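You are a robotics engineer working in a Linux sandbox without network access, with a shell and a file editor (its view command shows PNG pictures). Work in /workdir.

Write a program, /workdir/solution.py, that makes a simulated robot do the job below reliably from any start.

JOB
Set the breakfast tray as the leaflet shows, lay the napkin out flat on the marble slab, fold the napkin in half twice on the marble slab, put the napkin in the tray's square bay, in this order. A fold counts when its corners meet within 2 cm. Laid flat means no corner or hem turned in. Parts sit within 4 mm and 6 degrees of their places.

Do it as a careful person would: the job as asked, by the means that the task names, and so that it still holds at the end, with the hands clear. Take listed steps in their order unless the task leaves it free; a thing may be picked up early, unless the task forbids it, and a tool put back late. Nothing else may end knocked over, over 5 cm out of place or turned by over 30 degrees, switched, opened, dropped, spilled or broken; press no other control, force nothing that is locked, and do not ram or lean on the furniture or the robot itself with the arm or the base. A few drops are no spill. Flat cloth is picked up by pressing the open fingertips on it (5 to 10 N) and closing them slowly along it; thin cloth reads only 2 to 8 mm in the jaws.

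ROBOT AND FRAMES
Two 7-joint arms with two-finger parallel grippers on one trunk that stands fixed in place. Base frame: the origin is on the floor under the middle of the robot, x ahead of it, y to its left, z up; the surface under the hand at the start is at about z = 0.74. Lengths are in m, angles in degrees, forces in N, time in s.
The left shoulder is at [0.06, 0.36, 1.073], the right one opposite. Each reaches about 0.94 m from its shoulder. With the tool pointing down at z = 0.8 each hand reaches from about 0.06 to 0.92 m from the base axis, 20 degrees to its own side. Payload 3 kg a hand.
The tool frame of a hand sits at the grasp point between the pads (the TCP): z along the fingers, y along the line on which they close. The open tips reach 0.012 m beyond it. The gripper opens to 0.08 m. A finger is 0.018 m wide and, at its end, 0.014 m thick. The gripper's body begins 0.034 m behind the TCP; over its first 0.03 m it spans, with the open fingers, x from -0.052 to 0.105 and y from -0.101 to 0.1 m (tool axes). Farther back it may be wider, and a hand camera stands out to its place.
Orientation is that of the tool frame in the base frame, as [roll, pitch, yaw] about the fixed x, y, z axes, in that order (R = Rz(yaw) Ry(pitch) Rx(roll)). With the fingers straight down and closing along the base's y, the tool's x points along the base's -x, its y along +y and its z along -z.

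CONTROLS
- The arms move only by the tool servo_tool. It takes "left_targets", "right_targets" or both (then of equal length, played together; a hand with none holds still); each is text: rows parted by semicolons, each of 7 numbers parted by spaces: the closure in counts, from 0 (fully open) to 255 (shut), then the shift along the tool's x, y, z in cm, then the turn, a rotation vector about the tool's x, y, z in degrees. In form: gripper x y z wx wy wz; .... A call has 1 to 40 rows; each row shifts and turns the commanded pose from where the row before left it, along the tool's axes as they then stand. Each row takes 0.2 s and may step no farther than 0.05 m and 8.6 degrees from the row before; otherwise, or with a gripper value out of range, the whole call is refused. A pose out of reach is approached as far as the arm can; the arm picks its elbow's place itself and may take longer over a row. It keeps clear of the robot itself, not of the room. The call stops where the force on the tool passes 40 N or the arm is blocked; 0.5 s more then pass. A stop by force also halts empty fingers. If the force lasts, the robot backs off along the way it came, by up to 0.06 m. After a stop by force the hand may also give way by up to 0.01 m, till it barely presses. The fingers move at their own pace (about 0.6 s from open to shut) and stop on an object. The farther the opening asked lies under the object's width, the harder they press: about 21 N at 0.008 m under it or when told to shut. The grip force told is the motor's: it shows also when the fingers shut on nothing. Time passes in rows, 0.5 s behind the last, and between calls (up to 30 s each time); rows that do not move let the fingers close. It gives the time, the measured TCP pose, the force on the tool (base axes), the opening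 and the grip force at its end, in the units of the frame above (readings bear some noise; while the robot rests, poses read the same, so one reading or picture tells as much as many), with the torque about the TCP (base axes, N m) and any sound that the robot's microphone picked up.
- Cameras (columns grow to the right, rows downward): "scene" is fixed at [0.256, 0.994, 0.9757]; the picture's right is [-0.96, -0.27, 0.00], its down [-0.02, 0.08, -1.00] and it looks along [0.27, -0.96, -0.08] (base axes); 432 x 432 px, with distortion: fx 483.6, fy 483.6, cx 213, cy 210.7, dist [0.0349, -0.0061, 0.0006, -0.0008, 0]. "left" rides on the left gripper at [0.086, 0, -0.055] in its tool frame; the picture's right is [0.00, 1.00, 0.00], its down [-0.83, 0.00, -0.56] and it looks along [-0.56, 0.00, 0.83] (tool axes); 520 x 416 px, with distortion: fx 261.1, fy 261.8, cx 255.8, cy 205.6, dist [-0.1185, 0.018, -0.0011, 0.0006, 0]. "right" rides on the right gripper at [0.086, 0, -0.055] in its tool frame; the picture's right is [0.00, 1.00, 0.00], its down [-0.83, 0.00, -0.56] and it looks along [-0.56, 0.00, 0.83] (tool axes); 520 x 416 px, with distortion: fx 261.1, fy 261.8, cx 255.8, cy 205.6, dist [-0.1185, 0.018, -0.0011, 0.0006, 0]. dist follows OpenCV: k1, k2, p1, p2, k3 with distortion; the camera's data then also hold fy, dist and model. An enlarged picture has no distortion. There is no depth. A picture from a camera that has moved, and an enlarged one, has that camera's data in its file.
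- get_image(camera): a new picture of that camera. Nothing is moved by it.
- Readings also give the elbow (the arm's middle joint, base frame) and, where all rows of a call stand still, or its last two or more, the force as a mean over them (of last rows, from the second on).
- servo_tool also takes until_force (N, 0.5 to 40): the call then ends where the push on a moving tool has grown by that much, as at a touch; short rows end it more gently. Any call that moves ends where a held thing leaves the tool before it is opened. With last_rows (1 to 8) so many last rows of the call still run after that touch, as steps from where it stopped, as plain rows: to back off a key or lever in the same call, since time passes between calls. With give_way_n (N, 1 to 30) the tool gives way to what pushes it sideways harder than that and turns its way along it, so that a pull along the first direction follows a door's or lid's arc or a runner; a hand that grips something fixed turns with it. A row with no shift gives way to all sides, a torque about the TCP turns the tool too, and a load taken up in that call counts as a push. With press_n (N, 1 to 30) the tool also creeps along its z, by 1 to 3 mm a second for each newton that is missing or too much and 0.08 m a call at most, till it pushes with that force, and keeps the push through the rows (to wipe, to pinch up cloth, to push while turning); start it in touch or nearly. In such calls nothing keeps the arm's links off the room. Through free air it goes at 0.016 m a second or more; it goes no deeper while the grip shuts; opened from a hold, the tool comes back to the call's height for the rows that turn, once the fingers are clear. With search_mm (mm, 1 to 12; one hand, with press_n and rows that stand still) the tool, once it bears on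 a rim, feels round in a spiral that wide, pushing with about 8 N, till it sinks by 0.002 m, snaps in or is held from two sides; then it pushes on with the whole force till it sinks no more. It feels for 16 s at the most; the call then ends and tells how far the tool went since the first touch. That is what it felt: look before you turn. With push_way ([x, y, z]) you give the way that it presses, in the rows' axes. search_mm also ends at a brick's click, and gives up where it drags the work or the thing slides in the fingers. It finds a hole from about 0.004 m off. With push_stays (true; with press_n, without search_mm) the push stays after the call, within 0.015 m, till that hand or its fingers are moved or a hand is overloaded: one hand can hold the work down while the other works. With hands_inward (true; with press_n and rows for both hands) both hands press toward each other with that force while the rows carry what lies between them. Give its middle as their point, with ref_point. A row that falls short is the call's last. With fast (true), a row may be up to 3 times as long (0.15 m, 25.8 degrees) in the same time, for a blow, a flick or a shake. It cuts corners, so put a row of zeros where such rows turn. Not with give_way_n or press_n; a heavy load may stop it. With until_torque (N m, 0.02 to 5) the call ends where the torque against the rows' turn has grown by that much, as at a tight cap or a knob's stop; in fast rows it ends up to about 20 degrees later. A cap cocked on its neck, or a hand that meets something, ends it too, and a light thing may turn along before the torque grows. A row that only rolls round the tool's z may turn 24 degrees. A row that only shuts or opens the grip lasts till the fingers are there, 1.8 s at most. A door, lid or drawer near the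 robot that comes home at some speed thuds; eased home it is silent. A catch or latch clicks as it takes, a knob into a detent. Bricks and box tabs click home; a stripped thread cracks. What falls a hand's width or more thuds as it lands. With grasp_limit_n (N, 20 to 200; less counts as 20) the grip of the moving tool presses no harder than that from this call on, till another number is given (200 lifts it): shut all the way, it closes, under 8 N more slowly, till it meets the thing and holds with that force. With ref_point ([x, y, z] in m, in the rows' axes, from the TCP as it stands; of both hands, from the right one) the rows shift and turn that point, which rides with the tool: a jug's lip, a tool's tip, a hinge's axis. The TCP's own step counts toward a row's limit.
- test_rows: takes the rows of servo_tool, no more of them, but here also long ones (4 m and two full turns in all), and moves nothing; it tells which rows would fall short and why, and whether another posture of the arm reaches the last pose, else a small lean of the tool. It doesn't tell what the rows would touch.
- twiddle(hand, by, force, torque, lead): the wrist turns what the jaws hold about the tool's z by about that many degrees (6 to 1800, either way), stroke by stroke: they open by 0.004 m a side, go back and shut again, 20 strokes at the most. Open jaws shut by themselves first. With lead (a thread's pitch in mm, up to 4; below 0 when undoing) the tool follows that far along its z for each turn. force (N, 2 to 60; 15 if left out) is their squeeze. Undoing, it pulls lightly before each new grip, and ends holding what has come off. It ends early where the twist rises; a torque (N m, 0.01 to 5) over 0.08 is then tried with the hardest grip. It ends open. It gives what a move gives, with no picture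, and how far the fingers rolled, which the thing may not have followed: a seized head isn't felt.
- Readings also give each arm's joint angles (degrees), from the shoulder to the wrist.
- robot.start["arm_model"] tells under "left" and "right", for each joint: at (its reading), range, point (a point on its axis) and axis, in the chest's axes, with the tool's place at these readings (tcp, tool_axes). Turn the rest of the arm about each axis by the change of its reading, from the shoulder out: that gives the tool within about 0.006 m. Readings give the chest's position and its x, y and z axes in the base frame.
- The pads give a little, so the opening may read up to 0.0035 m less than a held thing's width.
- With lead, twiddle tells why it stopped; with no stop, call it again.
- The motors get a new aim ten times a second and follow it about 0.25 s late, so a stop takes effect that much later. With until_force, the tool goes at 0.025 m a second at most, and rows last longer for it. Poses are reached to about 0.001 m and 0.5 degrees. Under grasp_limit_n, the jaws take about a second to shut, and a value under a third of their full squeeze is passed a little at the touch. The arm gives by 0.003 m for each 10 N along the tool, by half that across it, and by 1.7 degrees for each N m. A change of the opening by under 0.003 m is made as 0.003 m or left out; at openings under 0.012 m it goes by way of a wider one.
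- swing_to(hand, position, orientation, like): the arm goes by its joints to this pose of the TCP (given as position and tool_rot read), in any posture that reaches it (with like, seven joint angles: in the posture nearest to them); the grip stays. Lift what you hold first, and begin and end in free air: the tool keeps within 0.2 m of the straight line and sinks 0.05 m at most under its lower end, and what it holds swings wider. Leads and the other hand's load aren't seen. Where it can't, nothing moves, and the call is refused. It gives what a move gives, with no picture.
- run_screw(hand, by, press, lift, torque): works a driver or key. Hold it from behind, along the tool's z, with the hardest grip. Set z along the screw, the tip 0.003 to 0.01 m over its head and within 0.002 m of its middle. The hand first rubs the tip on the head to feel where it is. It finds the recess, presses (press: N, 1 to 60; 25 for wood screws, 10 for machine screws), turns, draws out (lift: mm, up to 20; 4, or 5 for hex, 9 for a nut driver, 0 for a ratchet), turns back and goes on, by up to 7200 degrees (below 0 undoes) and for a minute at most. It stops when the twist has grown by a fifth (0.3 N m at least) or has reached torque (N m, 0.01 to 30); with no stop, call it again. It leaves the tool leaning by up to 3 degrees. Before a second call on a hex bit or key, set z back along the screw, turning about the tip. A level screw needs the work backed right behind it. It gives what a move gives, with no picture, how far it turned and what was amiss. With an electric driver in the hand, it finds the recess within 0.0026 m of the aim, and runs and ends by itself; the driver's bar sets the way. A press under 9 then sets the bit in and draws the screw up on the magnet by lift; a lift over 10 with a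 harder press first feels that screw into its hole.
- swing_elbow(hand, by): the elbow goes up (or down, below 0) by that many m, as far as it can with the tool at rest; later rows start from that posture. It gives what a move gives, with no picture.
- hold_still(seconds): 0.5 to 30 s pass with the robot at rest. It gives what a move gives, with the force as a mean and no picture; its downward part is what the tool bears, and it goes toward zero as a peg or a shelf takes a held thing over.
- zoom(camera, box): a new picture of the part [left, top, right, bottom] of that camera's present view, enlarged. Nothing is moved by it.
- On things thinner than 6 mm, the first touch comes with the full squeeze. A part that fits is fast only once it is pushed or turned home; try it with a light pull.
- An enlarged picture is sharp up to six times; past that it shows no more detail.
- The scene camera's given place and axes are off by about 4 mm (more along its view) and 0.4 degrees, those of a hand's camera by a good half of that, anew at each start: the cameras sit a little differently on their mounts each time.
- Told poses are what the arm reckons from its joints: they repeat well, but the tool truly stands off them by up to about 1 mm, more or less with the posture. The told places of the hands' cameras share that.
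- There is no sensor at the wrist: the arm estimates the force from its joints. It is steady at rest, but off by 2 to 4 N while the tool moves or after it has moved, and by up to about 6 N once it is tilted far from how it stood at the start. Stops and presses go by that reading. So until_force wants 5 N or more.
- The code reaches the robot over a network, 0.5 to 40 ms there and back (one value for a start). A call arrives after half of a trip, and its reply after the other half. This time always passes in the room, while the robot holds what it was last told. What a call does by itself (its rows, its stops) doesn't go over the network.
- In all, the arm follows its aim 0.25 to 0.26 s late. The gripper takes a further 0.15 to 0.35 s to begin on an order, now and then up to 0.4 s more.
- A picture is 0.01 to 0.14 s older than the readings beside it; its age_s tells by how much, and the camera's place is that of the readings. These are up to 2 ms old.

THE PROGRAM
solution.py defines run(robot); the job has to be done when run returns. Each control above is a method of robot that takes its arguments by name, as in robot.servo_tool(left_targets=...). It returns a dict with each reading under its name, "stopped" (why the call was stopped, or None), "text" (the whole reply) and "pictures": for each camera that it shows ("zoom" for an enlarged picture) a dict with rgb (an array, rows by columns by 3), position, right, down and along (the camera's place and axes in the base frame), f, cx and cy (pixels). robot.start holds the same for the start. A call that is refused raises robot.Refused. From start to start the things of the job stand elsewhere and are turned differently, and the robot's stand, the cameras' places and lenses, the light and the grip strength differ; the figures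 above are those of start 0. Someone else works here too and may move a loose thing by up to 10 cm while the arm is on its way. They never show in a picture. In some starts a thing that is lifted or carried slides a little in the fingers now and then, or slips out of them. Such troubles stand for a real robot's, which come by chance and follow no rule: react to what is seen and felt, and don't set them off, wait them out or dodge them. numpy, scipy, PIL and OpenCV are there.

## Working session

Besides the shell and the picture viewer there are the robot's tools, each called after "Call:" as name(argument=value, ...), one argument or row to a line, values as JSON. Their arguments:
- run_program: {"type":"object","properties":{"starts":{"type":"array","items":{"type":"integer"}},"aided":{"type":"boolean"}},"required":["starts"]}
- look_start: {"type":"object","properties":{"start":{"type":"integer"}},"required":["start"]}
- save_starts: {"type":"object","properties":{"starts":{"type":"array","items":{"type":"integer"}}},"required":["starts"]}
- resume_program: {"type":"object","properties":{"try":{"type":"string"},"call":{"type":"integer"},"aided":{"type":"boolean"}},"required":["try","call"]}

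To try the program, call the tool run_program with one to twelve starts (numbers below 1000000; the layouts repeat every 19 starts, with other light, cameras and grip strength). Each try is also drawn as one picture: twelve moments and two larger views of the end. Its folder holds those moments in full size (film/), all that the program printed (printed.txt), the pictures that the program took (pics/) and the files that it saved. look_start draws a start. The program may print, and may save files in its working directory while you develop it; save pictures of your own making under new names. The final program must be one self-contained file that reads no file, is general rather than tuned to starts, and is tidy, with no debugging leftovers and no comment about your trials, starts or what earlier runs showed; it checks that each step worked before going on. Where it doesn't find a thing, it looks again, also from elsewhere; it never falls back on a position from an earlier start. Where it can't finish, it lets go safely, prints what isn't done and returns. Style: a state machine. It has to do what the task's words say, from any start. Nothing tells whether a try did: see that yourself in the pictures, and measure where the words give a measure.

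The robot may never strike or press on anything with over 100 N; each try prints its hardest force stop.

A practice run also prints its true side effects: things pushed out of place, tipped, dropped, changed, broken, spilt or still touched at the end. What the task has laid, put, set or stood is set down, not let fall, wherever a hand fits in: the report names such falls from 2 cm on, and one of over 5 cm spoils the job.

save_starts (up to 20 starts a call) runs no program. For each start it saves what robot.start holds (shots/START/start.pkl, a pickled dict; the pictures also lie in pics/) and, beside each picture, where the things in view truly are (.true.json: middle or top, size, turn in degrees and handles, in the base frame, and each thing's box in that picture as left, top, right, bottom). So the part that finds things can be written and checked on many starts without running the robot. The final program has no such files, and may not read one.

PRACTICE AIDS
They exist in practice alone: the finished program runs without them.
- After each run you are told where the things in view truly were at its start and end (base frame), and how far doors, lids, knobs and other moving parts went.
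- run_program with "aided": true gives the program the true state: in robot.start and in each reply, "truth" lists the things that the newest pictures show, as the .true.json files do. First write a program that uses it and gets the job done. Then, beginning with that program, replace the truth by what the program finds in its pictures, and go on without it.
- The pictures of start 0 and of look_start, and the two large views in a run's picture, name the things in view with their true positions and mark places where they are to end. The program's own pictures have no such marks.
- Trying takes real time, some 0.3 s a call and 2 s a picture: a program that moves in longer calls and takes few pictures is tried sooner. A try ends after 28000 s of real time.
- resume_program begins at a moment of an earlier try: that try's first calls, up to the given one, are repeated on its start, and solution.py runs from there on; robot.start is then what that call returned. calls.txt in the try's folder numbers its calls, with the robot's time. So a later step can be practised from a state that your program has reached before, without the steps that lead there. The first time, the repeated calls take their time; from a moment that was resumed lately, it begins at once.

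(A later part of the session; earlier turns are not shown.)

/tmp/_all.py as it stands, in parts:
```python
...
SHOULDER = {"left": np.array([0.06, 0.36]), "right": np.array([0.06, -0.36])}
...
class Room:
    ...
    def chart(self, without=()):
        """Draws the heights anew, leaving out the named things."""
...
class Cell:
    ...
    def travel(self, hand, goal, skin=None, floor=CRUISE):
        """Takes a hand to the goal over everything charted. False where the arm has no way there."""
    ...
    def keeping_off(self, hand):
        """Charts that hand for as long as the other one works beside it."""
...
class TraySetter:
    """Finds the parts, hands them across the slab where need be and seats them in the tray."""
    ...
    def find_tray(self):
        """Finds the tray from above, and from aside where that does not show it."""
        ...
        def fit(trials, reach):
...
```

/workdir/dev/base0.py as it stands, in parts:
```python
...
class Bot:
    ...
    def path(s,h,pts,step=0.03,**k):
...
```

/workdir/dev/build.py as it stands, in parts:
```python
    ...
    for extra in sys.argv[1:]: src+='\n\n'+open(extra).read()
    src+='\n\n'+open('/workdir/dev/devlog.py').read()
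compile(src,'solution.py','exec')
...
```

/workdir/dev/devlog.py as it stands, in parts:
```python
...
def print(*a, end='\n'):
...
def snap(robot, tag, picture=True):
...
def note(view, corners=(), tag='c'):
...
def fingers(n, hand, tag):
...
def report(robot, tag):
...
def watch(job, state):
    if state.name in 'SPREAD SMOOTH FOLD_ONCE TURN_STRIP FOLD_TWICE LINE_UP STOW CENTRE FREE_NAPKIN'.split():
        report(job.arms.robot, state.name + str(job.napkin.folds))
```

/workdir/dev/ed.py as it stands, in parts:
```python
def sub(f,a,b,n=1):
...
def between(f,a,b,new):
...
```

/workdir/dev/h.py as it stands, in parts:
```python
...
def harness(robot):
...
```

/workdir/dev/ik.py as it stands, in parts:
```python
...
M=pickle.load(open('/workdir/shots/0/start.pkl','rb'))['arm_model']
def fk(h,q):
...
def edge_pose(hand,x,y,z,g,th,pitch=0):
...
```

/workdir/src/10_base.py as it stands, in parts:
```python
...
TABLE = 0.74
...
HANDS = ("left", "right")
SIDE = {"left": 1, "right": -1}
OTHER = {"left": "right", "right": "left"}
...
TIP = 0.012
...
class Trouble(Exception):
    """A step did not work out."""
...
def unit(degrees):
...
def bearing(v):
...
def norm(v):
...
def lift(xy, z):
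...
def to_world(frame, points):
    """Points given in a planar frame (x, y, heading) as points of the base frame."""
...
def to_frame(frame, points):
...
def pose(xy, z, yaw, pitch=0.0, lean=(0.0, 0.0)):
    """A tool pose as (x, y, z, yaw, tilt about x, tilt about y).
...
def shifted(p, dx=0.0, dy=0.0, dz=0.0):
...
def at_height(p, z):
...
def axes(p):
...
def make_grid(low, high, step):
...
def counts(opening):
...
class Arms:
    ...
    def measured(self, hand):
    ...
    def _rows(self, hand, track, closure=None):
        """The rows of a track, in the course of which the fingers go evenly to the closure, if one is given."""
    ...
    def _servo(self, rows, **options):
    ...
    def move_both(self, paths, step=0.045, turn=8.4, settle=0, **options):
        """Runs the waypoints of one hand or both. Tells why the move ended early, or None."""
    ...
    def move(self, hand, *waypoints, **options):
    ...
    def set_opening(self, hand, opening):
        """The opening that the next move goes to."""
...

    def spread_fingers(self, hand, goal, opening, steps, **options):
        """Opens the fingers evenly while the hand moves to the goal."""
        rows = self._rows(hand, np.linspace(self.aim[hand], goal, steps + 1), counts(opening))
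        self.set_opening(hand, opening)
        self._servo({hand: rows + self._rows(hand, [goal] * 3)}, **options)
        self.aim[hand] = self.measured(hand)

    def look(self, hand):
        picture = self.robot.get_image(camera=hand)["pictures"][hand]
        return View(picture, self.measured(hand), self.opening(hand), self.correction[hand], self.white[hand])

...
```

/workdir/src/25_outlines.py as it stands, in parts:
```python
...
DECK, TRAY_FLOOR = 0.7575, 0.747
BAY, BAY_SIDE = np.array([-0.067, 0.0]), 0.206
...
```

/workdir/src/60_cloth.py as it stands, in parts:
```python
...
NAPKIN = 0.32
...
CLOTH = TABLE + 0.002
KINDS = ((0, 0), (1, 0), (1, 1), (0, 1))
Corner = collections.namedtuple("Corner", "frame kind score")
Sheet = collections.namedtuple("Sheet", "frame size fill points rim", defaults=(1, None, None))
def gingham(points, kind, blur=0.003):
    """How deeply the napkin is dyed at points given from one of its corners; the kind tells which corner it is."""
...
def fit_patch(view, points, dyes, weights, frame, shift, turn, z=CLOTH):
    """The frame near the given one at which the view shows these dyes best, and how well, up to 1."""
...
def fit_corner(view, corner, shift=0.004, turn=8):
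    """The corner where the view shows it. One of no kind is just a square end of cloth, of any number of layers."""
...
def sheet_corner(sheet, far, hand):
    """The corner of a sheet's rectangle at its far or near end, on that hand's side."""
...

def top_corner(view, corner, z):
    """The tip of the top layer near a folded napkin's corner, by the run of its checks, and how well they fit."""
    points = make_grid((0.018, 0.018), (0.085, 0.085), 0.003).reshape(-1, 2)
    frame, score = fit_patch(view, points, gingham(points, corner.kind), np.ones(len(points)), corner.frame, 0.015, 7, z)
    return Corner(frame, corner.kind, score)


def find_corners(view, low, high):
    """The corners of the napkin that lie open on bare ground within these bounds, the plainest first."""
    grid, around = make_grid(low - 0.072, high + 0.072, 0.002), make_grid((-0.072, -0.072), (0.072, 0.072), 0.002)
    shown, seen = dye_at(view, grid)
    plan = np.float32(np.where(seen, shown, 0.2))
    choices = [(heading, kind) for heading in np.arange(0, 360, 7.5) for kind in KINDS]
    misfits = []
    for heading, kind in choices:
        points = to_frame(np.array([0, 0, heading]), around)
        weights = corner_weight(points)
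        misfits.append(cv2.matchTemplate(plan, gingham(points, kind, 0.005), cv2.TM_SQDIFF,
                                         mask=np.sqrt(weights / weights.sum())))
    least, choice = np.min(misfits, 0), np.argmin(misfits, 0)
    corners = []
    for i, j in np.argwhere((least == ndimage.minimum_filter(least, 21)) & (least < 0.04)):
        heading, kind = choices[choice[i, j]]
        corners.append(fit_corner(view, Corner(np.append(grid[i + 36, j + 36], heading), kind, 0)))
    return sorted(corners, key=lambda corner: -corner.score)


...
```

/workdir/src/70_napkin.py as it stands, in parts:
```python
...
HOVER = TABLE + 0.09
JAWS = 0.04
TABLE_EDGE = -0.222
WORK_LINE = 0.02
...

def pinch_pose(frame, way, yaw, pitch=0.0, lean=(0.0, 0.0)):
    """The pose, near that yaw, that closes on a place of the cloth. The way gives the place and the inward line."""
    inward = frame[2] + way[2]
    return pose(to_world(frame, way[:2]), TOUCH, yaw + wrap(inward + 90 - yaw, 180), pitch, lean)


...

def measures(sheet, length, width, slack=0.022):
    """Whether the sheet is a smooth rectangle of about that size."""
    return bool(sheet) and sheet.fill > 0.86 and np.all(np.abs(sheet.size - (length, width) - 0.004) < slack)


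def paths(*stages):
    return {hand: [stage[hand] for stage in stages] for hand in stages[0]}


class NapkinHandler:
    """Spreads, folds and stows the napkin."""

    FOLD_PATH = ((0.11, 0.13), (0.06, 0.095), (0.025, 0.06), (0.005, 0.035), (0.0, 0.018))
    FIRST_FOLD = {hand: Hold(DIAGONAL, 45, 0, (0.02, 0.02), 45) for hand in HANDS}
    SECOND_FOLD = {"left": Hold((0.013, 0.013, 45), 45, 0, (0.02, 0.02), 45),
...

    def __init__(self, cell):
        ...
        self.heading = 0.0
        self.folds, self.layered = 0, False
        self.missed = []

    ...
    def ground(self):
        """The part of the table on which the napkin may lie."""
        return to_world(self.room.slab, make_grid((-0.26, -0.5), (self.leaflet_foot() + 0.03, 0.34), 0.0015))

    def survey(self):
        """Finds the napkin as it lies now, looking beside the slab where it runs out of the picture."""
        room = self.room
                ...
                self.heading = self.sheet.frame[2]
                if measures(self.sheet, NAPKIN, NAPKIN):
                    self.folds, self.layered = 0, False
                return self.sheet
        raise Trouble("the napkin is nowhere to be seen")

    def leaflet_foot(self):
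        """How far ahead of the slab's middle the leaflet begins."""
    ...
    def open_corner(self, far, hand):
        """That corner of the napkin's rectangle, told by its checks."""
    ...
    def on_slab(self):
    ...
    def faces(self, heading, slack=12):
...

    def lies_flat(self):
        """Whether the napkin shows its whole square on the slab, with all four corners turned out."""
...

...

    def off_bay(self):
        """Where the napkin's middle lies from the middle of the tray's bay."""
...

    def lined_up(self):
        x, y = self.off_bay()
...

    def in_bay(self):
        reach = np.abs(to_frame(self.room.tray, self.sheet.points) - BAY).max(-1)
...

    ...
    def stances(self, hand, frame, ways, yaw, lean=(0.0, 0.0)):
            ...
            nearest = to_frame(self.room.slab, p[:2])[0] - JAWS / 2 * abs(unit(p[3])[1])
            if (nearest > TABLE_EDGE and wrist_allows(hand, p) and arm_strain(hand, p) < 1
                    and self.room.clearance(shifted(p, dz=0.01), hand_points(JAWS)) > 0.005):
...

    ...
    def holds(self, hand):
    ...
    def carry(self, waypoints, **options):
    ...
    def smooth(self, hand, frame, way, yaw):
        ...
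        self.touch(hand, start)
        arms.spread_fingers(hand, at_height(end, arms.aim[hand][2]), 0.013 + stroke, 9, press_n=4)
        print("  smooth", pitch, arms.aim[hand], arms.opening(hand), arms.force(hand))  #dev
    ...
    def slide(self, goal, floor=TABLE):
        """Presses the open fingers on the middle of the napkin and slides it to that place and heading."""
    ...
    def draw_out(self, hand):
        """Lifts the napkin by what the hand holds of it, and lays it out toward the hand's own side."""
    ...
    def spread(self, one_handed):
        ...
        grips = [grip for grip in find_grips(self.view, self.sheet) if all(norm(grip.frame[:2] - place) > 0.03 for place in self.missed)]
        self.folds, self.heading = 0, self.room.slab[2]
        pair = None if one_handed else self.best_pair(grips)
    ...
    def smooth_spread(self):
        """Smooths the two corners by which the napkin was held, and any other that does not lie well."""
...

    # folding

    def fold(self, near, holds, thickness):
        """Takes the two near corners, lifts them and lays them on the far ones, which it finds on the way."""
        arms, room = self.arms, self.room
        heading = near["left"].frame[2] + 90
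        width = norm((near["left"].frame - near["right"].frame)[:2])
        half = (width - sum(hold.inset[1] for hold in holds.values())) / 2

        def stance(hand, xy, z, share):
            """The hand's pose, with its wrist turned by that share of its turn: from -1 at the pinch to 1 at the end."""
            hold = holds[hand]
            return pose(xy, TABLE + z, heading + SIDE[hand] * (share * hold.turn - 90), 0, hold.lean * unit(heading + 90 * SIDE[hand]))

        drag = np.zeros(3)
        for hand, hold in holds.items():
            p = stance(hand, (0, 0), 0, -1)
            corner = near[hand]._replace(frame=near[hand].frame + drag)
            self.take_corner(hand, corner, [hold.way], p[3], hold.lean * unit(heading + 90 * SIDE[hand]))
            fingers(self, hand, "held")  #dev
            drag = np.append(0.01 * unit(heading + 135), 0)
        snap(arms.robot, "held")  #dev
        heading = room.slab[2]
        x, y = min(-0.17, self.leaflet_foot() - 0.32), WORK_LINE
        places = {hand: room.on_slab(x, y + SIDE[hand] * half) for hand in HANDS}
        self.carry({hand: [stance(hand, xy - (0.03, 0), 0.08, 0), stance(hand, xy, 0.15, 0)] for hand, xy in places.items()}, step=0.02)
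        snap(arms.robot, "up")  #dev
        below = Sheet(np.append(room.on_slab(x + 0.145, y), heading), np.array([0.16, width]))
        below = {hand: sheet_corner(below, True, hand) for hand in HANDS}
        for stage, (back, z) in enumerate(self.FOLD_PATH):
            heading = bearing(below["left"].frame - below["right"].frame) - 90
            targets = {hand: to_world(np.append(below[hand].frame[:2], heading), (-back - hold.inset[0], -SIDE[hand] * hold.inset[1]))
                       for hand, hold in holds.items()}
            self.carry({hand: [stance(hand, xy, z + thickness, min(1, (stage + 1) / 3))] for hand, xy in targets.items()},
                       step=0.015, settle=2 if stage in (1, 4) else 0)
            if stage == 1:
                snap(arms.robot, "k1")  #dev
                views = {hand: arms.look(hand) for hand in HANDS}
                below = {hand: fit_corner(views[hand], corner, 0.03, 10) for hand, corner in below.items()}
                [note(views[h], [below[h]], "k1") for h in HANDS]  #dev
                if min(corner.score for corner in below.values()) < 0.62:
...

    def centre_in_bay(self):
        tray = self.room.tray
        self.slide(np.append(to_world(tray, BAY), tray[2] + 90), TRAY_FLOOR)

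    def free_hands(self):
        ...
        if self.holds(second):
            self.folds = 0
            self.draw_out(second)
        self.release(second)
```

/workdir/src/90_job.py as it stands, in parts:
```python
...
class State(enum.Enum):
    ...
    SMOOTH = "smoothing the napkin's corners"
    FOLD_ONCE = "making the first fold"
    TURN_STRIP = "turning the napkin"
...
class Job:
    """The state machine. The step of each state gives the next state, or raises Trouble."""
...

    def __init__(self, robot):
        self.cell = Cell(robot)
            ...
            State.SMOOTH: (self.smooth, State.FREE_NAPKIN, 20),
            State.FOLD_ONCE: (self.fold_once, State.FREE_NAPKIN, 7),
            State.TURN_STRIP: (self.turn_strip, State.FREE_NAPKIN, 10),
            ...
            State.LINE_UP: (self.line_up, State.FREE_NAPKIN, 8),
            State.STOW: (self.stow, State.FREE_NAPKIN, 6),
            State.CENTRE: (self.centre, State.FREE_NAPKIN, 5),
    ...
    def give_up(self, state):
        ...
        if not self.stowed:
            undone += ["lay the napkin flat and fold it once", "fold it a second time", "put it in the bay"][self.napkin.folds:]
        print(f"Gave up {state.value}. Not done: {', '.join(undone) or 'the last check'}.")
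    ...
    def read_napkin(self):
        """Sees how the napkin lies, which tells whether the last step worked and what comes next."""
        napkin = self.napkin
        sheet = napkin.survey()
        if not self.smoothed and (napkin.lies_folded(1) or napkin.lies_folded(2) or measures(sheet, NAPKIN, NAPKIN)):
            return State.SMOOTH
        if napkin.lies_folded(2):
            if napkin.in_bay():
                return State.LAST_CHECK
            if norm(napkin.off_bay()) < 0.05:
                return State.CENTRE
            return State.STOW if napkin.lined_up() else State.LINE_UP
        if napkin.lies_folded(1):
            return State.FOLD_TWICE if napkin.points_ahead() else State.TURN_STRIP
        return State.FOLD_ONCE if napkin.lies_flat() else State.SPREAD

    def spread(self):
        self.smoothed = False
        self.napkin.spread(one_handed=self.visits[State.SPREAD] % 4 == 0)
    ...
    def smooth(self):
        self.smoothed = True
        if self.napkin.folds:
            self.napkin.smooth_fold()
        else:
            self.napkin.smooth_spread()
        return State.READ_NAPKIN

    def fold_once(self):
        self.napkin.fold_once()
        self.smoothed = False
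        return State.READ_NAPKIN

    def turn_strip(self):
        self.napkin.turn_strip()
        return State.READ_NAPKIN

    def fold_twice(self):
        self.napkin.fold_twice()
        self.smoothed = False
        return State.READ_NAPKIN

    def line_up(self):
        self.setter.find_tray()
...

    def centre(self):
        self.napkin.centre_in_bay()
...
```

```bash
cd /workdir; cat > /tmp/e1.py <<'EOF'
import sys; sys.path.insert(0,'/workdir/dev')
from ed import *
# arms: fingers moving with both hands
between('10_base.py','    def spread_fingers(','    def look(','''    def move_fingers(self, goals, opening, steps, **options):
        """Takes the fingers evenly to that opening while their hands move to the goals."""
        rows = {hand: self._rows(hand, np.linspace(self.aim[hand], goal, steps + 1), counts(opening))
                for hand, goal in goals.items()}
        for hand, goal in goals.items():
            self.set_opening(hand, opening)
            rows[hand] += self._rows(hand, [goal] * 3)
        stopped = self._servo(rows, **options)
        for hand, goal in goals.items():
            self.aim[hand] = self.measured(hand) if stopped or options else goal
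        return stopped

''')
sub('70_napkin.py','arms.spread_fingers(hand, at_height(end, arms.aim[hand][2]), 0.013 + stroke, 9, press_n=4)','arms.move_fingers({hand: at_height(end, arms.aim[hand][2])}, 0.013 + stroke, 9, press_n=4)')
between('60_cloth.py','def top_corner(','def find_corners(','''def checks_corner(view, corner, z=CLOTH):
    """The tip of the top layer that lies nearest to this corner, told by the run of the checks farther in."""
    points = make_grid((0.024, 0.024), (0.09, 0.09), 0.003).reshape(-1, 2)
    weights = np.ones(len(points))
    fits = [Corner(frame, kind, score) for kind in KINDS
            for frame, score in [fit_patch(view, points, gingham(points, kind), weights, corner.frame, 0.009, 4, z)]]
    best = max(fit.score for fit in fits)
    return min((fit for fit in fits if fit.score > best - 0.05), key=lambda fit: norm((fit.frame - corner.frame)[:2]))


''')
f='70_napkin.py'
between(f,'TABLE_EDGE = ','def pinch_pose(','''TABLE_EDGE = -0.225
OVERHANG = 0.016
WORK_LINE = 0.02
DIAGONAL, FIRST_HEM, SECOND_HEM = (0.01, 0.01, 45), (0.012, 0.007, 0), (0.007, 0.012, 90)
ANY_WAY = (DIAGONAL, FIRST_HEM, SECOND_HEM)
FOLDED_SIZE = NAPKIN * np.array([[1, 1], [1, 0.5], [0.5, 0.5]])


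''')
between(f,'def measures(','def paths(','''def side_by_side(frame, z, half, lean=0.0, splay=0.0):
    """The poses of both hands on either side of a frame, closing along it, leaning ahead and apart."""
    return {hand: pose(to_world(frame, (0, s * half)), TABLE + z, frame[2] - 90 * s, 0,
                       lean * unit(frame[2]) + splay * unit(frame[2] + 90 * s)) for hand, s in SIDE.items()}


''')
between(f,'    FOLD_PATH = ','    def __init__','''    FOLD_PATH = ((0.14, 0.135), (0.085, 0.085), (0.045, 0.048), (0.019, 0.023))

''')
sub(f,'self.folds, self.layered = 0, False\n        self.missed','self.folds = None\n        self.missed')
sub(f,'make_grid((-0.26, -0.5)','make_grid((TABLE_EDGE + 0.003, -0.5)')
sub(f,'''                if measures(self.sheet, NAPKIN, NAPKIN):
                    self.folds, self.layered = 0, False
''','')
sub(f,'nearest > TABLE_EDGE and','nearest > TABLE_EDGE + 0.003 and')
between(f,'    def lies_flat(','    def off_bay(','''    def reaches_edge(self):
        return to_frame(self.room.slab, self.sheet.points)[:, 0].min() < TABLE_EDGE + 0.006

    def has_size(self, folds):
        """Whether the napkin is a smooth rectangle, as large as that many folds leave it."""
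        excess = self.sheet.size - FOLDED_SIZE[folds]
        hidden = 0.03 * self.reaches_edge()
        return self.sheet.fill > 0.86 and np.all((excess > -0.016 - np.array([hidden, 0])) & (excess < 0.026))

    def lies_flat(self):
        """Whether the napkin shows its whole square on the slab, with all four corners turned out."""
        if not (self.has_size(0) and self.on_slab() and self.faces(self.room.slab[2], 15)):
            return False
        corners = [self.open_corner(far, hand) for far in (False, True) for hand in HANDS]
        print("  flat", *["%d%d %.2f %s" % (*c.kind, c.score, c.frame) for c in corners])  #dev
        return min(corner.score for corner in corners) > 0.75

    def near_end(self):
        """Where the napkin's near end lies at each side, in the slab's frame, also where it is beyond the table."""
        sheet, places = self.sheet, {}
        hidden = FOLDED_SIZE[self.folds][0] - sheet.size[0] + 0.003 if self.reaches_edge() else 0.0
        whole = sheet._replace(frame=np.append(to_world(sheet.frame, (-hidden / 2, 0)), sheet.frame[2]), size=sheet.size + (hidden, 0))
        for hand in HANDS:
            corner = sheet_corner(whole, False, hand)
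            places[hand] = to_frame(self.room.slab, corner.frame[:2])
            if self.folds < 2:
                corner = checks_corner(self.view, corner, CLOTH + 0.002 * self.folds)
                print("  end", hand, places[hand], to_frame(self.room.slab, corner.frame[:2]), corner.kind, round(corner.score, 2))  #dev
                told = slice(0, 1 if self.folds and hand == "right" else 2)
                places[hand][told] = to_frame(self.room.slab, corner.frame[:2])[told]
        return places

    def overhangs(self):
        """Whether the near end sticks out over the table's edge as far as the fingers need."""
        if not (self.reaches_edge() and self.faces(self.room.slab[2], 5)):
            return False
        ends = np.array(list(self.near_end().values()))
        return np.all(np.abs(TABLE_EDGE - ends[:, 0] - OVERHANG) < 0.0055) and abs(ends[:, 1].mean() - WORK_LINE) < 0.02

''')
between(f,'    def lined_up(','    def in_bay(','')
between(f,'    # folding','    def centre_in_bay(','''    # folding

    def offer(self):
        """Slides the napkin till its near end sticks out over the table's edge."""
        slab, frame = self.room.slab, self.sheet.frame
        reach = self.sheet.size[0] / 2 - 0.002
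        if self.reaches_edge() and self.faces(slab[2], 10):
            left, right = self.near_end().values()
            reach = to_frame(slab, frame[:2])[0] - (left[0] + right[0]) / 2
            if self.folds == 0:
                self.sheet = self.sheet._replace(frame=np.append(frame[:2], slab[2] + bearing(left - right) - 90))
        self.slide(np.append(self.room.on_slab(TABLE_EDGE - OVERHANG + reach, WORK_LINE), slab[2]))

    def scoop_pose(self, hand, tip, opening, splay):
        """The pose, leaning toward the robot, that has the lower fingertip at this place of the slab's frame."""
        p = side_by_side(self.room.slab, 0, 0, -30, splay)[hand]
        _, across, along = axes(p).T
        p[:3] = lift(self.room.on_slab(*tip[:2]), TABLE + tip[2]) + SIDE[hand] * opening / 2 * across - TIP * along
        return p

    def scoop(self, places, depth=0.014, splay=0.0):
        """Gets a finger of each hand under the overhanging end at its place, and lifts that end between the jaws."""
        arms, opening = self.arms, 0.05
        under, above, shut = {}, {}, {}
        for hand, (x, y) in places.items():
            tip = np.array([x, y, -0.35 * (TABLE_EDGE - x)]) + depth * np.array([0.5, 0, -0.87]) - (0.005, 0, 0.003)
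            under[hand] = self.scoop_pose(hand, tip, opening, splay)
            above[hand] = shifted(under[hand], *(-0.05 * axes(under[hand])[:, 2]))
            shut[hand] = self.scoop_pose(hand, (TABLE_EDGE - 0.0035, y, 0.005), 0, splay)
        for hand in sorted(places, reverse=True):
            arms.set_opening(hand, opening)
            with self.cell.keeping_off(OTHER[hand]):
                if not self.cell.travel(hand, above[hand]):
                    raise Trouble(f"the {hand} hand cannot get to the table's edge")
            print("  joints", hand, arms.reading[hand + "_joint angles"])  #dev
        if arms.move_both(paths(under), step=0.01, settle=2) or arms.move_fingers(shut, 0, 10):
            raise Trouble("the fingers did not get under the napkin")
        intool(self, "shut")  #dev
        [fingers(self, hand, "shut") for hand in places]  #dev
        if not all(self.holds(hand) for hand in places):
            raise Trouble("the napkin's end was not caught")

    def fold(self):
        """Takes the near end by both sides and lays it on the far end, which it finds on the way."""
        arms, room = self.arms, self.room
        left, right = self.near_end().values()
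        inset, splay = 0.011, 6 * self.folds
        self.scoop({"left": left - (0, inset), "right": right + (0, inset)}, 0.014 + 0.002 * self.folds, splay)
        width, line = (left - right)[1], (left + right)[1] / 2
        half = norm((arms.aim["left"] - arms.aim["right"])[:2]) / 2
        far = min(0.045, self.leaflet_foot() - 0.08)
        folds, self.folds = self.folds, None
        self.carry(paths(*(side_by_side(np.append(room.on_slab(x, line), room.slab[2]), z, half, lean, splay)
                           for x, z, lean in ((-0.22, 0.08, -15), (far - 0.224, 0.16, 0)))), step=0.02)
        snap(arms.robot, "up")  #dev
        below = Sheet(np.append(room.on_slab(far - 0.08, line), room.slab[2]), np.array([0.16, width]))
        corners = {hand: sheet_corner(below, True, hand) for hand in HANDS}
        for stage, (back, z) in enumerate(self.FOLD_PATH):
            left, right = (corner.frame[:2] for corner in corners.values())
            heading = bearing(left - right) - 90
            aside = (norm(left - right) - width) / 2 * folds
            frame = np.append(to_world(np.append((left + right) / 2, heading), (-back, aside)), heading)
            self.carry(paths(side_by_side(frame, z + 0.003 * folds, half, 0, splay)), step=0.015, settle=2 * (stage % 2))
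            if stage == 1:
                snap(arms.robot, "k1")  #dev
                views = {hand: arms.look(hand) for hand in HANDS}
                corners = {hand: fit_corner(views[hand], corner, 0.03, 10) for hand, corner in corners.items()}
                [note(views[h], [corners[h]], "k1") for h in HANDS]  #dev
                if min(corner.score for corner in corners.values()) < 0.62:
                    raise Trouble("the far corners of the napkin do not show")
        intool(self, "end")  #dev
        [fingers(self, hand, "end") for hand in HANDS]  #dev
        arms.move_fingers({hand: shifted(arms.aim[hand], *(0.012 * unit(heading))) for hand in HANDS}, 0.04, 6)
        [fingers(self, hand, "open") for hand in HANDS]  #dev
        arms.move_both({hand: [at_height(arms.aim[hand], HOVER)] for hand in HANDS}, step=0.02)
        self.heading, self.folds = heading - 90 * (folds == 0), folds + 1

    # putting it away

    def stow(self):
        """Takes the napkin by its last fold, lifts it and lays it down in the bay."""
        arms, room, hand = self.arms, self.room, "right"
        place = np.mean(list(self.near_end().values()), 0)
        self.scoop({hand: place}, 0.016)
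        slab = [(room.on_slab(x, place[1]), z, lean) for x, z, lean in ((-0.22, 0.08, -15), (-0.16, 0.22, 0))]
        bay = [(to_world(room.tray, BAY + (x, 0)), z, 0) for x, z in ((0.075, 0.22), (0.07, 0.17), (0.02, 0.135), (-0.03, 0.08), (-0.062, 0.032))]
        for k in (slab, bay[:2], bay[2:3], bay[3:4], bay[4:]):
            self.carry({hand: [pose(xy, TABLE + z, room.tray[2] + 90, 0, (lean, 0)) for xy, z, lean in k]}, step=0.02, settle=2)
            report(arms.robot, "stow")  #dev
        arms.move_fingers({hand: shifted(arms.aim[hand], -0.008)}, 0.04, 6)
        arms.move(hand, at_height(arms.aim[hand], HOVER), step=0.02)

''')
sub(f,"self.slide(np.append(to_world(tray, BAY), tray[2] + 90), TRAY_FLOOR)","self.slide(np.append(to_world(tray, BAY), tray[2]), TRAY_FLOOR)")
sub(f,"            self.folds = 0\n            self.draw_out(second)","            self.folds = None\n            self.draw_out(second)")
sub(f,"self.folds, self.heading = 0, self.room.slab[2]","self.folds, self.heading = None, self.room.slab[2]")
f='90_job.py'
between(f,'    FOLD_ONCE = ','    STOW = ','''    OFFER = "sliding the napkin to the table's edge"
    FOLD = "folding the napkin"
''')
between(f,'            State.FOLD_ONCE: ','            State.STOW: ','''            State.OFFER: (self.offer, State.FREE_NAPKIN, 30),
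            State.FOLD: (self.fold, State.FREE_NAPKIN, 12),
''')
between(f,'        napkin = self.napkin\n        sheet = ','    def spread(','''        napkin = self.napkin
        napkin.survey()
        if napkin.folds is None or not napkin.has_size(napkin.folds):
            napkin.folds = None
            if not self.smoothed and napkin.has_size(0):
                return State.SMOOTH
            if not napkin.lies_flat():
                return State.SPREAD
            napkin.folds = 0
        if napkin.folds == 2 and norm(napkin.off_bay()) < 0.05:
            return State.LAST_CHECK if napkin.in_bay() else State.CENTRE
        if not napkin.overhangs():
            return State.OFFER
        return State.FOLD if napkin.folds < 2 else State.STOW

''')
between(f,'        if self.napkin.folds:\n','    def centre(','''        self.napkin.smooth_spread()
        return State.READ_NAPKIN

    def offer(self):
        self.napkin.offer()
        return State.READ_NAPKIN

    def fold(self):
        self.napkin.fold()
        return State.READ_NAPKIN

    def stow(self):
        self.setter.find_tray()
        self.room.chart()
        self.napkin.stow()
        return State.READ_NAPKIN

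''')
sub(f,'[self.napkin.folds:]','[self.napkin.folds or 0:]')
EOF
python3 /tmp/e1.py
cat >> dev/devlog.py <<'EOF'
def intool(n, tag):
    a = n.arms; T = snap(a.robot, tag)
    for h in HANDS if T is not None else ():
        m = a.measured(h); r = (T - m[:3]) @ axes(m) * 1000
        print('  intool', h, a.opening(h), *[np.round(x, 1) for x in r if norm(x) < 45])
EOF
sed -i "s/'SPREAD SMOOTH FOLD_ONCE TURN_STRIP FOLD_TWICE LINE_UP STOW CENTRE FREE_NAPKIN'/'SPREAD SMOOTH OFFER FOLD STOW CENTRE FREE_NAPKIN'/; s/str(job.napkin.folds))/str(job.napkin.folds or 0))/" dev/devlog.py
cat > dev/x_job.py <<'EOF'
def run(robot):
    cell, n = harness(robot); job = Job(robot); job.cell, job.arms, job.room, job.napkin = cell, cell.arms, cell.room, n
    job.setter = TraySetter(cell); job.setter.find_tray = lambda: 0
    job.smoothed = True; n.folds = globals().get('FOLDS'); n.heading = globals().get('HEADING', 0.0)
    state, k = State.READ_NAPKIN, 0
    while state not in (State.LAST_CHECK, State.FREE_NAPKIN) and k < globals().get('STEPS', 22):
        k += 1; step, after, _ = job.states[state]; job.visits[state] += 1
        print('==', state.name, job.arms.reading['clock']); before = state
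        try:
            state = step(); watch(job, before)
        except Trouble as t:
            print('Trouble', t); state = after
        if state is State.SPREAD and not globals().get('MAY_SPREAD'): break
    print('END', state)
EOF
python3 dev/build.py dev/h.py dev/x_job.py; python3 dev/lint.py 2>&1 | tail; grep -n "BAY\b.*=\|^BAY" src/25_outlines.py src/30_parts.py
```

```text
2191 lines
undefined {'VARIANTS'}
unused {'__init__', '_N'}
attrs set()
src/25_outlines.py:6:BAY, BAY_SIDE = np.array([-0.067, 0.0]), 0.206
src/25_outlines.py:42:             line_edges(rectangle(BAY, BAY_SIDE), DARKER, 2 * gap, closed=True)]
```

Call:
resume_program(
  try="020_start14",
  call=500,
  aided=true,
)

```text
start 14: the program ran to its end; ended at 878 s after 94 calls; force stops 0; side effects: napkin is still touched; picture: runs/045_start14/film.png
truly, at the start (base frame, m): blue coffee beaker middle [0.377, 0.318, 0.773], turned 169.0 degrees; small honey pot middle [0.515, 0.179, 0.766], turned 90.0 degrees; yellow egg cup middle [0.602, 0.244, 0.763], turned -98.0 degrees; boiled egg middle [0.398, 0.233, 0.767], turned -148.0 degrees; salt shaker middle [0.496, 0.252, 0.769], turned -28.0 degrees; pepper shaker middle [0.653, 0.354, 0.769], turned -22.0 degrees; green butter pot middle [0.453, 0.33, 0.754], turned 93.0 degrees; napkin middle [0.494, -0.045, 0.753], its own corners [[0.527, -0.013, 0.741], [0.595, -0.073, 0.741], [0.525, -0.192, 0.741], [0.347, 0.01, 0.741]], 38% lying open; marble slab top [0.545, -0.06, 0.74], turned 90.0 degrees; tray's square bay top [0.471, -0.406, 0.747], turned -90.0 degrees; wooden egg rest middle [0.51, 0.32, 0.749], turned -90.0 degrees; red feeder roof middle [0.575, 0.5, 0.78], turned 0.0 degrees;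 fat ball middle [0.405, 0.45, 0.781], turned -90.0 degrees; breakfast tray middle [0.538, -0.406, 0.756], turned -90.0 degrees; breakfast leaflet middle [0.814, 0.033, 0.873], turned -85.0 degrees; fat ball middle [0.405, 0.53, 0.781], turned -90.0 degrees
truly, at the end (base frame, m): blue coffee beaker middle [0.676, -0.477, 0.78], turned 19.0 degrees; small honey pot middle [0.676, -0.335, 0.773], turned 153.0 degrees; yellow egg cup middle [0.661, -0.406, 0.77], turned -111.0 degrees; boiled egg middle [0.661, -0.406, 0.802], turned 152.0 degrees; salt shaker middle [0.606, -0.336, 0.776], turned -118.0 degrees; pepper shaker middle [0.605, -0.475, 0.776], turned -22.0 degrees; green butter pot middle [0.6, -0.405, 0.761], turned -162.0 degrees; napkin middle [0.437, -0.038, 0.79], its own corners [[0.378, 0.028, 0.923], [0.568, 0.044, 0.744], [0.568, 0.041, 0.743], [0.376, 0.024, 0.915]], 32% lying open; marble slab top [0.545, -0.06, 0.74], turned 90.0 degrees; wooden egg rest middle [0.51, 0.32, 0.749], turned -90.0 degrees; breakfast tray middle [0.538, -0.406, 0.756], turned -90.0 degrees; breakfast leaflet middle [0.814, 0.033, 0.873], turned -85.0 degrees; fat ball middle [0.405, 0.45, 0.781], turned -90.0 degrees
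```

```bash
cd /workdir; grep -v -E "elbow|^  v[0-9]+$" runs/045_start14/log.txt | cut -c1-230; python3 dev/see.py 6 .52 045_start14
```

```text
BASE 016_start14 [ 0.5451 -0.0648  0.    ] [0.7175 0.0196 5.0152]
== READ_NAPKIN 750.4
  sheet (array([-0.0171,  0.0309, -2.883 ]), array([0.3257, 0.3279]), np.float64(0.949))
  flat 00 0.96 [  0.3761   0.1345 -92.307 ] 01 0.99 [ 0.363  -0.1823 -1.587 ] 10 0.93 [   0.6975    0.1197 -182.163 ] 11 0.94 [ 0.681  -0.2052 86.397 ]
== OFFER 754.0
  slide None [ 0.4647 -0.0444  0.7535  1.6     0.0084 -0.2999]
NAP OFFER0 [[0.312, 0.118, 0.741], [0.31, -0.205, 0.74], [0.632, -0.204, 0.745], [0.624, 0.1, 0.752]] 0.97 0.752
PAIRS OFFER0 304/304 313/313 322/322 323/323 438/438 454/454 z [ 1.  0.  5. 12.]
== READ_NAPKIN 766.5
  sheet (array([-0.0675,  0.022 ,  0.    ]), array([0.309, 0.324]), np.float64(0.963))
  end left [-0.236  0.184] [-0.2365  0.1822] (0, 0) 0.92
  end right [-0.236 -0.14 ] [-0.2329 -0.1396] (0, 1) 0.91
== OFFER 771.7
  end left [-0.236  0.184] [-0.2365  0.1822] (0, 0) 0.92
  end right [-0.236 -0.14 ] [-0.2329 -0.1396] (0, 1) 0.91
  slide None [ 0.4725 -0.0446  0.7534 -0.2     0.     -0.    ]
NAP OFFER0 [[0.31, 0.117, 0.739], [0.307, -0.206, 0.736], [0.629, -0.204, 0.745], [0.621, 0.099, 0.752]] 0.96 0.752
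PAIRS OFFER0 303/303 312/312 322/322 323/323 438/438 453/453 z [-1. -4.  5. 12.]
== READ_NAPKIN 782.0
  sheet (array([-0.069,  0.022,  0.   ]), array([0.306, 0.324]), np.float64(0.961))
  end left [-0.239  0.184] [-0.238   0.1822] (0, 0) 0.92
  end right [-0.239 -0.14 ] [-0.2364 -0.1396] (0, 1) 0.92
== FOLD 787.2
  end left [-0.239  0.184] [-0.238   0.1822] (0, 0) 0.92
  end right [-0.239 -0.14 ] [-0.2364 -0.1396] (0, 1) 0.92
  joints right [-52.9, -40.0, 124.0, 157.3, 162.2, 8.5, -171.9]
  joints left [-82.5, -28.2, 158.0, 165.2, 48.4, -26.1, -57.8]
NAP shut [[0.31, 0.115, 0.759], [0.303, -0.198, 0.764], [0.613, -0.216, 0.745], [0.614, 0.094, 0.752]] 0.98 0.764
  intool left 0.0018 [ 9.   0.2 -1.8]
  intool right 0.0018 [  5.3  -0.4 -12. ]
  carry (array([  0.3654,   0.1057,   0.9007, -90.0997]), 0.0018) (array([ 0.3649, -0.1933,  0.8973, 89.9   ]), 0.0018) 
NAP up [[0.366, 0.115, 0.903], [0.365, -0.199, 0.91], [0.591, -0.21, 0.745], [0.586, 0.097, 0.752]] 0.75 0.91
  carry (array([  0.4485,   0.1055,   0.8755, -90.0998]), 0.0018) (array([ 0.4483, -0.1936,  0.8723, 89.8999]), 0.0018) 
  carry (array([  0.5038,   0.1058,   0.8254, -90.0999]), 0.0018) (array([ 0.5049, -0.1933,  0.824 , 89.9   ]), 0.0018) 
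NAP k1 [[0.505, 0.115, 0.828], [0.505, -0.199, 0.836], [0.591, -0.21, 0.745], [0.586, 0.097, 0.752]] 0.52 0.836
  v10 99 0.83 (0.598 0.103 -190)
  v11 99 0.84 (0.592 -0.207 94)
  carry (array([  0.5523,   0.0979,   0.788 , -91.2   ]), 0.0018) (array([ 0.5473, -0.2013,  0.787 , 88.8998]), 0.0018) 
  carry (array([  0.5784,   0.0982,   0.7635, -91.2001]), 0.0018) (array([ 0.5727, -0.2021,  0.7628, 88.8998]), 0.0018) 
NAP end [[0.58, 0.108, 0.766], [0.573, -0.208, 0.775], [0.597, -0.213, 0.745], [0.591, 0.101, 0.748]] 0.51 0.775
  intool left 0.0018 [ 9.8  1.4 -2.5] [ 3.1 12.6 15.5]
  intool right 0.0018 [  5.9  -0.4 -12.2] [ 10.4 -24.6  17.7]
NAP FOLD1 [[0.603, 0.106, 0.754], [0.6, -0.215, 0.744], [0.598, -0.214, 0.743], [0.593, 0.099, 0.749]] 0.51 0.754
PAIRS FOLD1 2/2 13/12 313/313 314/314 320/320 321/321 z [14.  4.  3.  9.]
== READ_NAPKIN 821.0
  sheet (array([ -0.0233,   0.015 , -90.8467]), array([0.3299, 0.1651]), np.float64(0.947))
== OFFER 834.8
  slide None [ 0.4671 -0.0444  0.7538 47.      0.0731 -0.0682]
NAP OFFER1 [[0.309, 0.032, 0.753], [0.629, 0.037, 0.744], [0.628, 0.035, 0.743], [0.317, 0.022, 0.748]] 0.5 0.753
PAIRS OFFER1 2/2 14/13 311/311 312/312 319/319 320/320 z [13.  4.  3.  8.]
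== READ_NAPKIN 851.4
  sheet (array([-0.0692,  0.0184,  0.9496]), array([0.3077, 0.165 ]), np.float64(0.946))
  end left [-0.2397  0.0981] [-0.238   0.0973] (0, 0) 0.93
  end right [-0.237  -0.0669] [-0.2372 -0.074 ] (0, 0) 0.96
== FOLD 856.6
  end left [-0.2397  0.0981] [-0.238   0.0973] (0, 0) 0.93
  end right [-0.237  -0.0669] [-0.2372 -0.074 ] (0, 0) 0.96
  joints right [-100.1, -14.4, 147.1, 155.9, -140.1, 16.2, 98.5]
  joints left [-44.0, -50.2, 129.2, 144.3, 117.1, 6.9, -108.9]
NAP shut [[0.296, 0.028, 0.779], [0.593, 0.043, 0.744], [0.593, 0.04, 0.743], [0.299, 0.024, 0.771]] 0.47 0.779
  intool left 0.0027 [  2.5   0.7 -25.9] [ -0.6  -0.8 -17.1]
  intool right 0.0021
  carry (array([  0.3646,   0.0231,   0.9009, -90.1266]), 0.0024) (array([ 0.3606, -0.1231,  0.8897, 89.9214]), 0.0024) 
NAP up [[0.366, 0.028, 0.926], [0.568, 0.044, 0.744], [0.569, 0.041, 0.743], [0.365, 0.024, 0.918]] 0.34 0.926
SHORT left [-0.0734  0.0003  0.0193 -0.1213 -0.0992  0.4114] [  0.4501   0.0227   0.878  -90.      -6.       0.    ] ['left_joint angles: [-47.2, -28.6, 96.6, 143.3, 53.7, 41.8, -82.6]', 'right hand out of reach, approached as far
  carry (array([  0.3767,   0.023 ,   0.8973, -90.1213]), 0.0024) (array([ 0.3699, -0.1232,  0.8873, 89.9978]), 0.0024) fell short
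Trouble the napkin was not carried (fell short)
END State.FREE_NAPKIN
```

View /workdir/view/a.png

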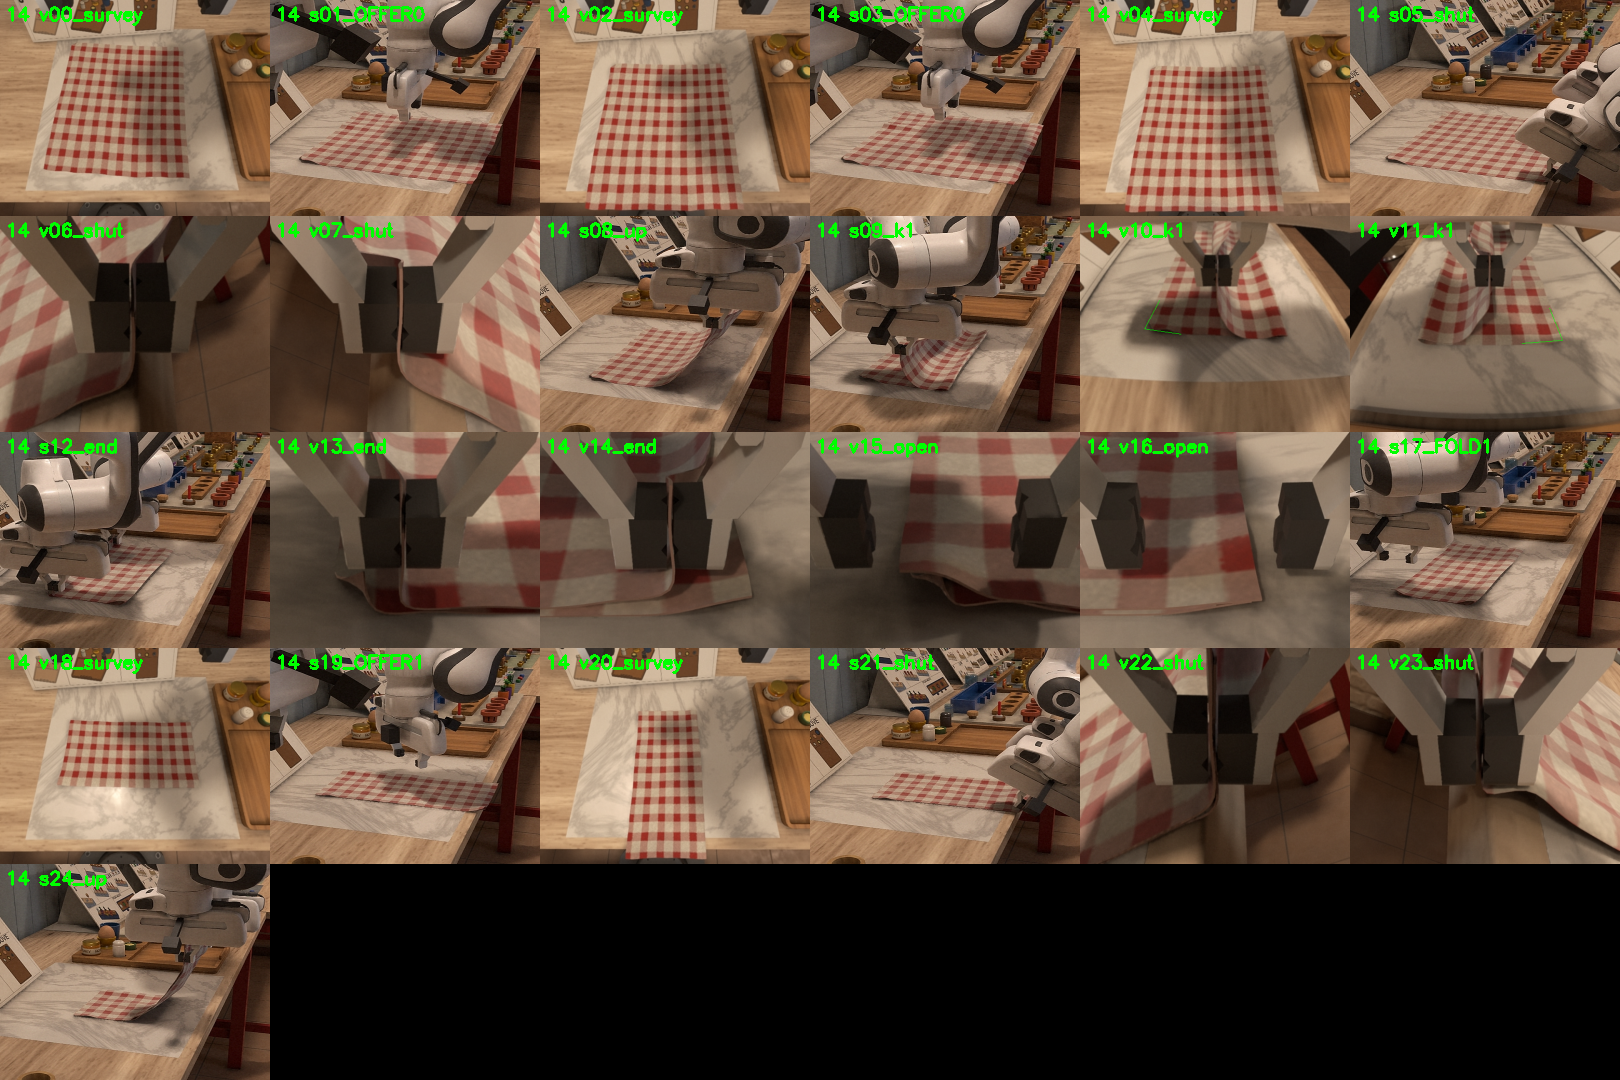

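```bash
cd /workdir; grep SHORT runs/045_start14/log.txt | cut -c150-700; cat > dev/t_manifold.py <<'EOF'
import sys; sys.path.insert(0,'/workdir/dev')
from ik import *
np.set_printoptions(precision=2,suppress=True)
def family(h,p):
    lo,hi=np.array(M[h]['range']).T; A=axes(p); out=[]
    rng=np.random.default_rng(0)
    for j3 in range(-60,61,15):
        seen=[]
        for j5 in (-120,0,120):
            aside=float(bearing(p[:2]-SHOULDER[h]))
            q0=np.clip([-aside*SIDE[h]-j3,20,j3,155,j5,20,SIDE[h]*(p[3]-aside)-j5],lo+1,hi-1)
            def f(q):
                x,R,_=fk(h,q); return np.concatenate([(x-p[:3])*1000,Rotation.from_matrix(R@A.T).as_rotvec(degrees=True)*3,[q[2]-j3]])
            r=optimize.least_squares(f,q0,bounds=(lo,hi))
            if norm(r.fun)<1 and all(norm(r.x-s)>5 for s in seen):
                seen.append(r.x); P=fk(h,r.x)[2]; print('   ',np.round(r.x).astype(int),'elbow',P[3],'wrist',P[4])
for th in (30,20):
    print('tilt',th); family('left',edge_pose('left',.305,.03,-.015,.07,th,-6))
print('up'); family('left',pose((.365,.03),.9,-90,0,(0,6)))
print('end'); family('left',pose((.57,.03),.765,-90,0,(0,6)))
EOF
python3 dev/t_manifold.py
```

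```text
.6, 96.6, 143.3, 53.7, 41.8, -82.6]', 'right hand out of reach, approached as far as the arm can: row 1 (row 1: joint 3, 5, 6 at its end (1 is at the shoulder); short by 0.003 m and 0.0 degrees)']
tilt 30
    [119  56 -60 153 -39 -29  27] elbow [-0.01  0.08  1.22] wrist [0.26 0.13 0.94]
    [159  95 -60 147 121  48 -83] elbow [-0.2   0.18  1.  ] wrist [0.15 0.06 0.89]
    [109  45 -45 156  -5 -25  -8] elbow [0.03 0.09 1.26] wrist [0.22 0.14 0.92]
    [  83   29  -30  139 -128   10   95] elbow [0.13 0.15 1.31] wrist [0.3  0.05 0.98]
    [ 99  39 -30 155  21 -26 -34] elbow [0.06 0.1  1.27] wrist [0.19 0.12 0.9 ]
    [  66   26  -15  141 -123   16   85] elbow [0.16 0.18 1.32] wrist [0.3  0.06 0.97]
    [  50   24    0  142 -121   22   78] elbow [0.19 0.2  1.33] wrist [0.3  0.07 0.97]
    [  34   25   15  143 -120   27   73] elbow [0.22 0.23 1.33] wrist [0.3  0.08 0.97]
    [  18   28   30  144 -119   33   68] elbow [0.25 0.26 1.32] wrist [0.3  0.09 0.97]
    [   1   34   45  146 -120   41   62] elbow [0.28 0.3  1.3 ] wrist [0.29 0.1  0.97]
    [ -17   49   60  148 -124   56   52] elbow [0.34 0.37 1.25] wrist [0.29 0.11 0.96]
tilt 20
    [108  53 -60 145 -63 -31  41] elbow [0.04 0.07 1.23] wrist [0.32 0.12 0.95]
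    [ 140   71  -60  144  114   38 -100] elbow [-0.13  0.11  1.14] wrist [0.18 0.04 0.91]
    [ 96  39 -45 152 -35 -21   6] elbow [0.09 0.11 1.28] wrist [0.27 0.14 0.94]
    [ 118   48  -45  140  114   13 -117] elbow [-0.02  0.09  1.24] wrist [0.19 0.01 0.92]
    [ 87  34 -30 154  -3 -19 -23] elbow [0.11 0.13 1.3 ] wrist [0.23 0.13 0.92]
    [  99   39  -30  134  127    0 -140] elbow [0.06 0.1  1.27] wrist [ 0.21 -0.01  0.93]
    [  60   28  -15  137 -120    4   78] elbow [0.19 0.18 1.31] wrist [0.34 0.07 0.97]
    [ 77  32 -15 153  23 -20 -47] elbow [0.13 0.14 1.3 ] wrist [0.2  0.11 0.91]
    [  44   27    0  139 -115   10   68] elbow [0.22 0.21 1.32] wrist [0.34 0.09 0.97]
    [ 65  32   0 150  44 -22 -69] elbow [0.16 0.14 1.3 ] wrist [0.19 0.08 0.91]
    [  28   27   15  140 -113   16   62] elbow [0.24 0.24 1.32] wrist [0.34 0.1  0.96]
    [ 51  34  15 147  59 -28 -86] elbow [0.19 0.16 1.29] wrist [0.18 0.06 0.91]
    [  12   30   30  142 -112   23   56] elbow [0.27 0.27 1.31] wrist [0.33 0.1  0.96]
    [  -4   37   45  143 -113   33   51] elbow [0.3  0.32 1.29] wrist [0.33 0.11 0.96]
    [ -22   53   60  145 -116   49   42] elbow [0.34 0.4  1.23] wrist [0.32 0.12 0.95]
up
    [107  -1 -60 150   8  26 -50] elbow [0.12 0.3  1.39] wrist [0.3  0.11 1.1 ]
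    [ 92   0 -45 150   9  26 -51] elbow [0.12 0.3  1.39] wrist [0.3  0.11 1.1 ]
    [ 77   0 -30 150   9  26 -51] elbow [0.12 0.3  1.39] wrist [0.3  0.11 1.1 ]
    [ 62   0 -15 150   9  26 -51] elbow [0.12 0.3  1.39] wrist [0.3  0.11 1.1 ]
    [ 47   0   0 150   9  26 -51] elbow [0.12 0.3  1.39] wrist [0.3  0.11 1.1 ]
    [ 32   0  15 150   9  26 -51] elbow [0.11 0.3  1.39] wrist [0.3  0.11 1.1 ]
    [ 17   0  30 150  10  26 -51] elbow [0.11 0.3  1.39] wrist [0.3  0.11 1.1 ]
    [  2   0  45 150  10  26 -52] elbow [0.11 0.3  1.39] wrist [0.3  0.11 1.1 ]
    [-13  -1  60 150  10  26 -52] elbow [0.11 0.3  1.39] wrist [0.3  0.11 1.1 ]
end
    [  87   65  -60  109   79   57 -103] elbow [0.14 0.06 1.17] wrist [0.48 0.03 0.97]
    [ 76  52 -45 110  64  43 -98] elbow [0.19 0.1  1.22] wrist [0.48 0.04 0.97]
    [ 63  44 -30 111  48  34 -91] elbow [0.22 0.14 1.25] wrist [0.48 0.05 0.97]
    [ 48  40 -15 113  32  28 -81] elbow [0.25 0.18 1.27] wrist [0.48 0.07 0.97]
    [ 33  38   0 115  12  25 -68] elbow [0.28 0.22 1.27] wrist [0.49 0.08 0.97]
    [ 16  39  15 115 -10  24 -53] elbow [0.31 0.27 1.27] wrist [0.5  0.1  0.97]
    [  1  44  30 113 -33  28 -38] elbow [0.33 0.32 1.25] wrist [0.52 0.12 0.96]
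    [-13  53  45 111 -53  37 -26] elbow [0.35 0.37 1.22] wrist [0.53 0.13 0.96]
    [-25  67  60 109 -72  50 -19] elbow [0.37 0.43 1.16] wrist [0.54 0.13 0.96]
```

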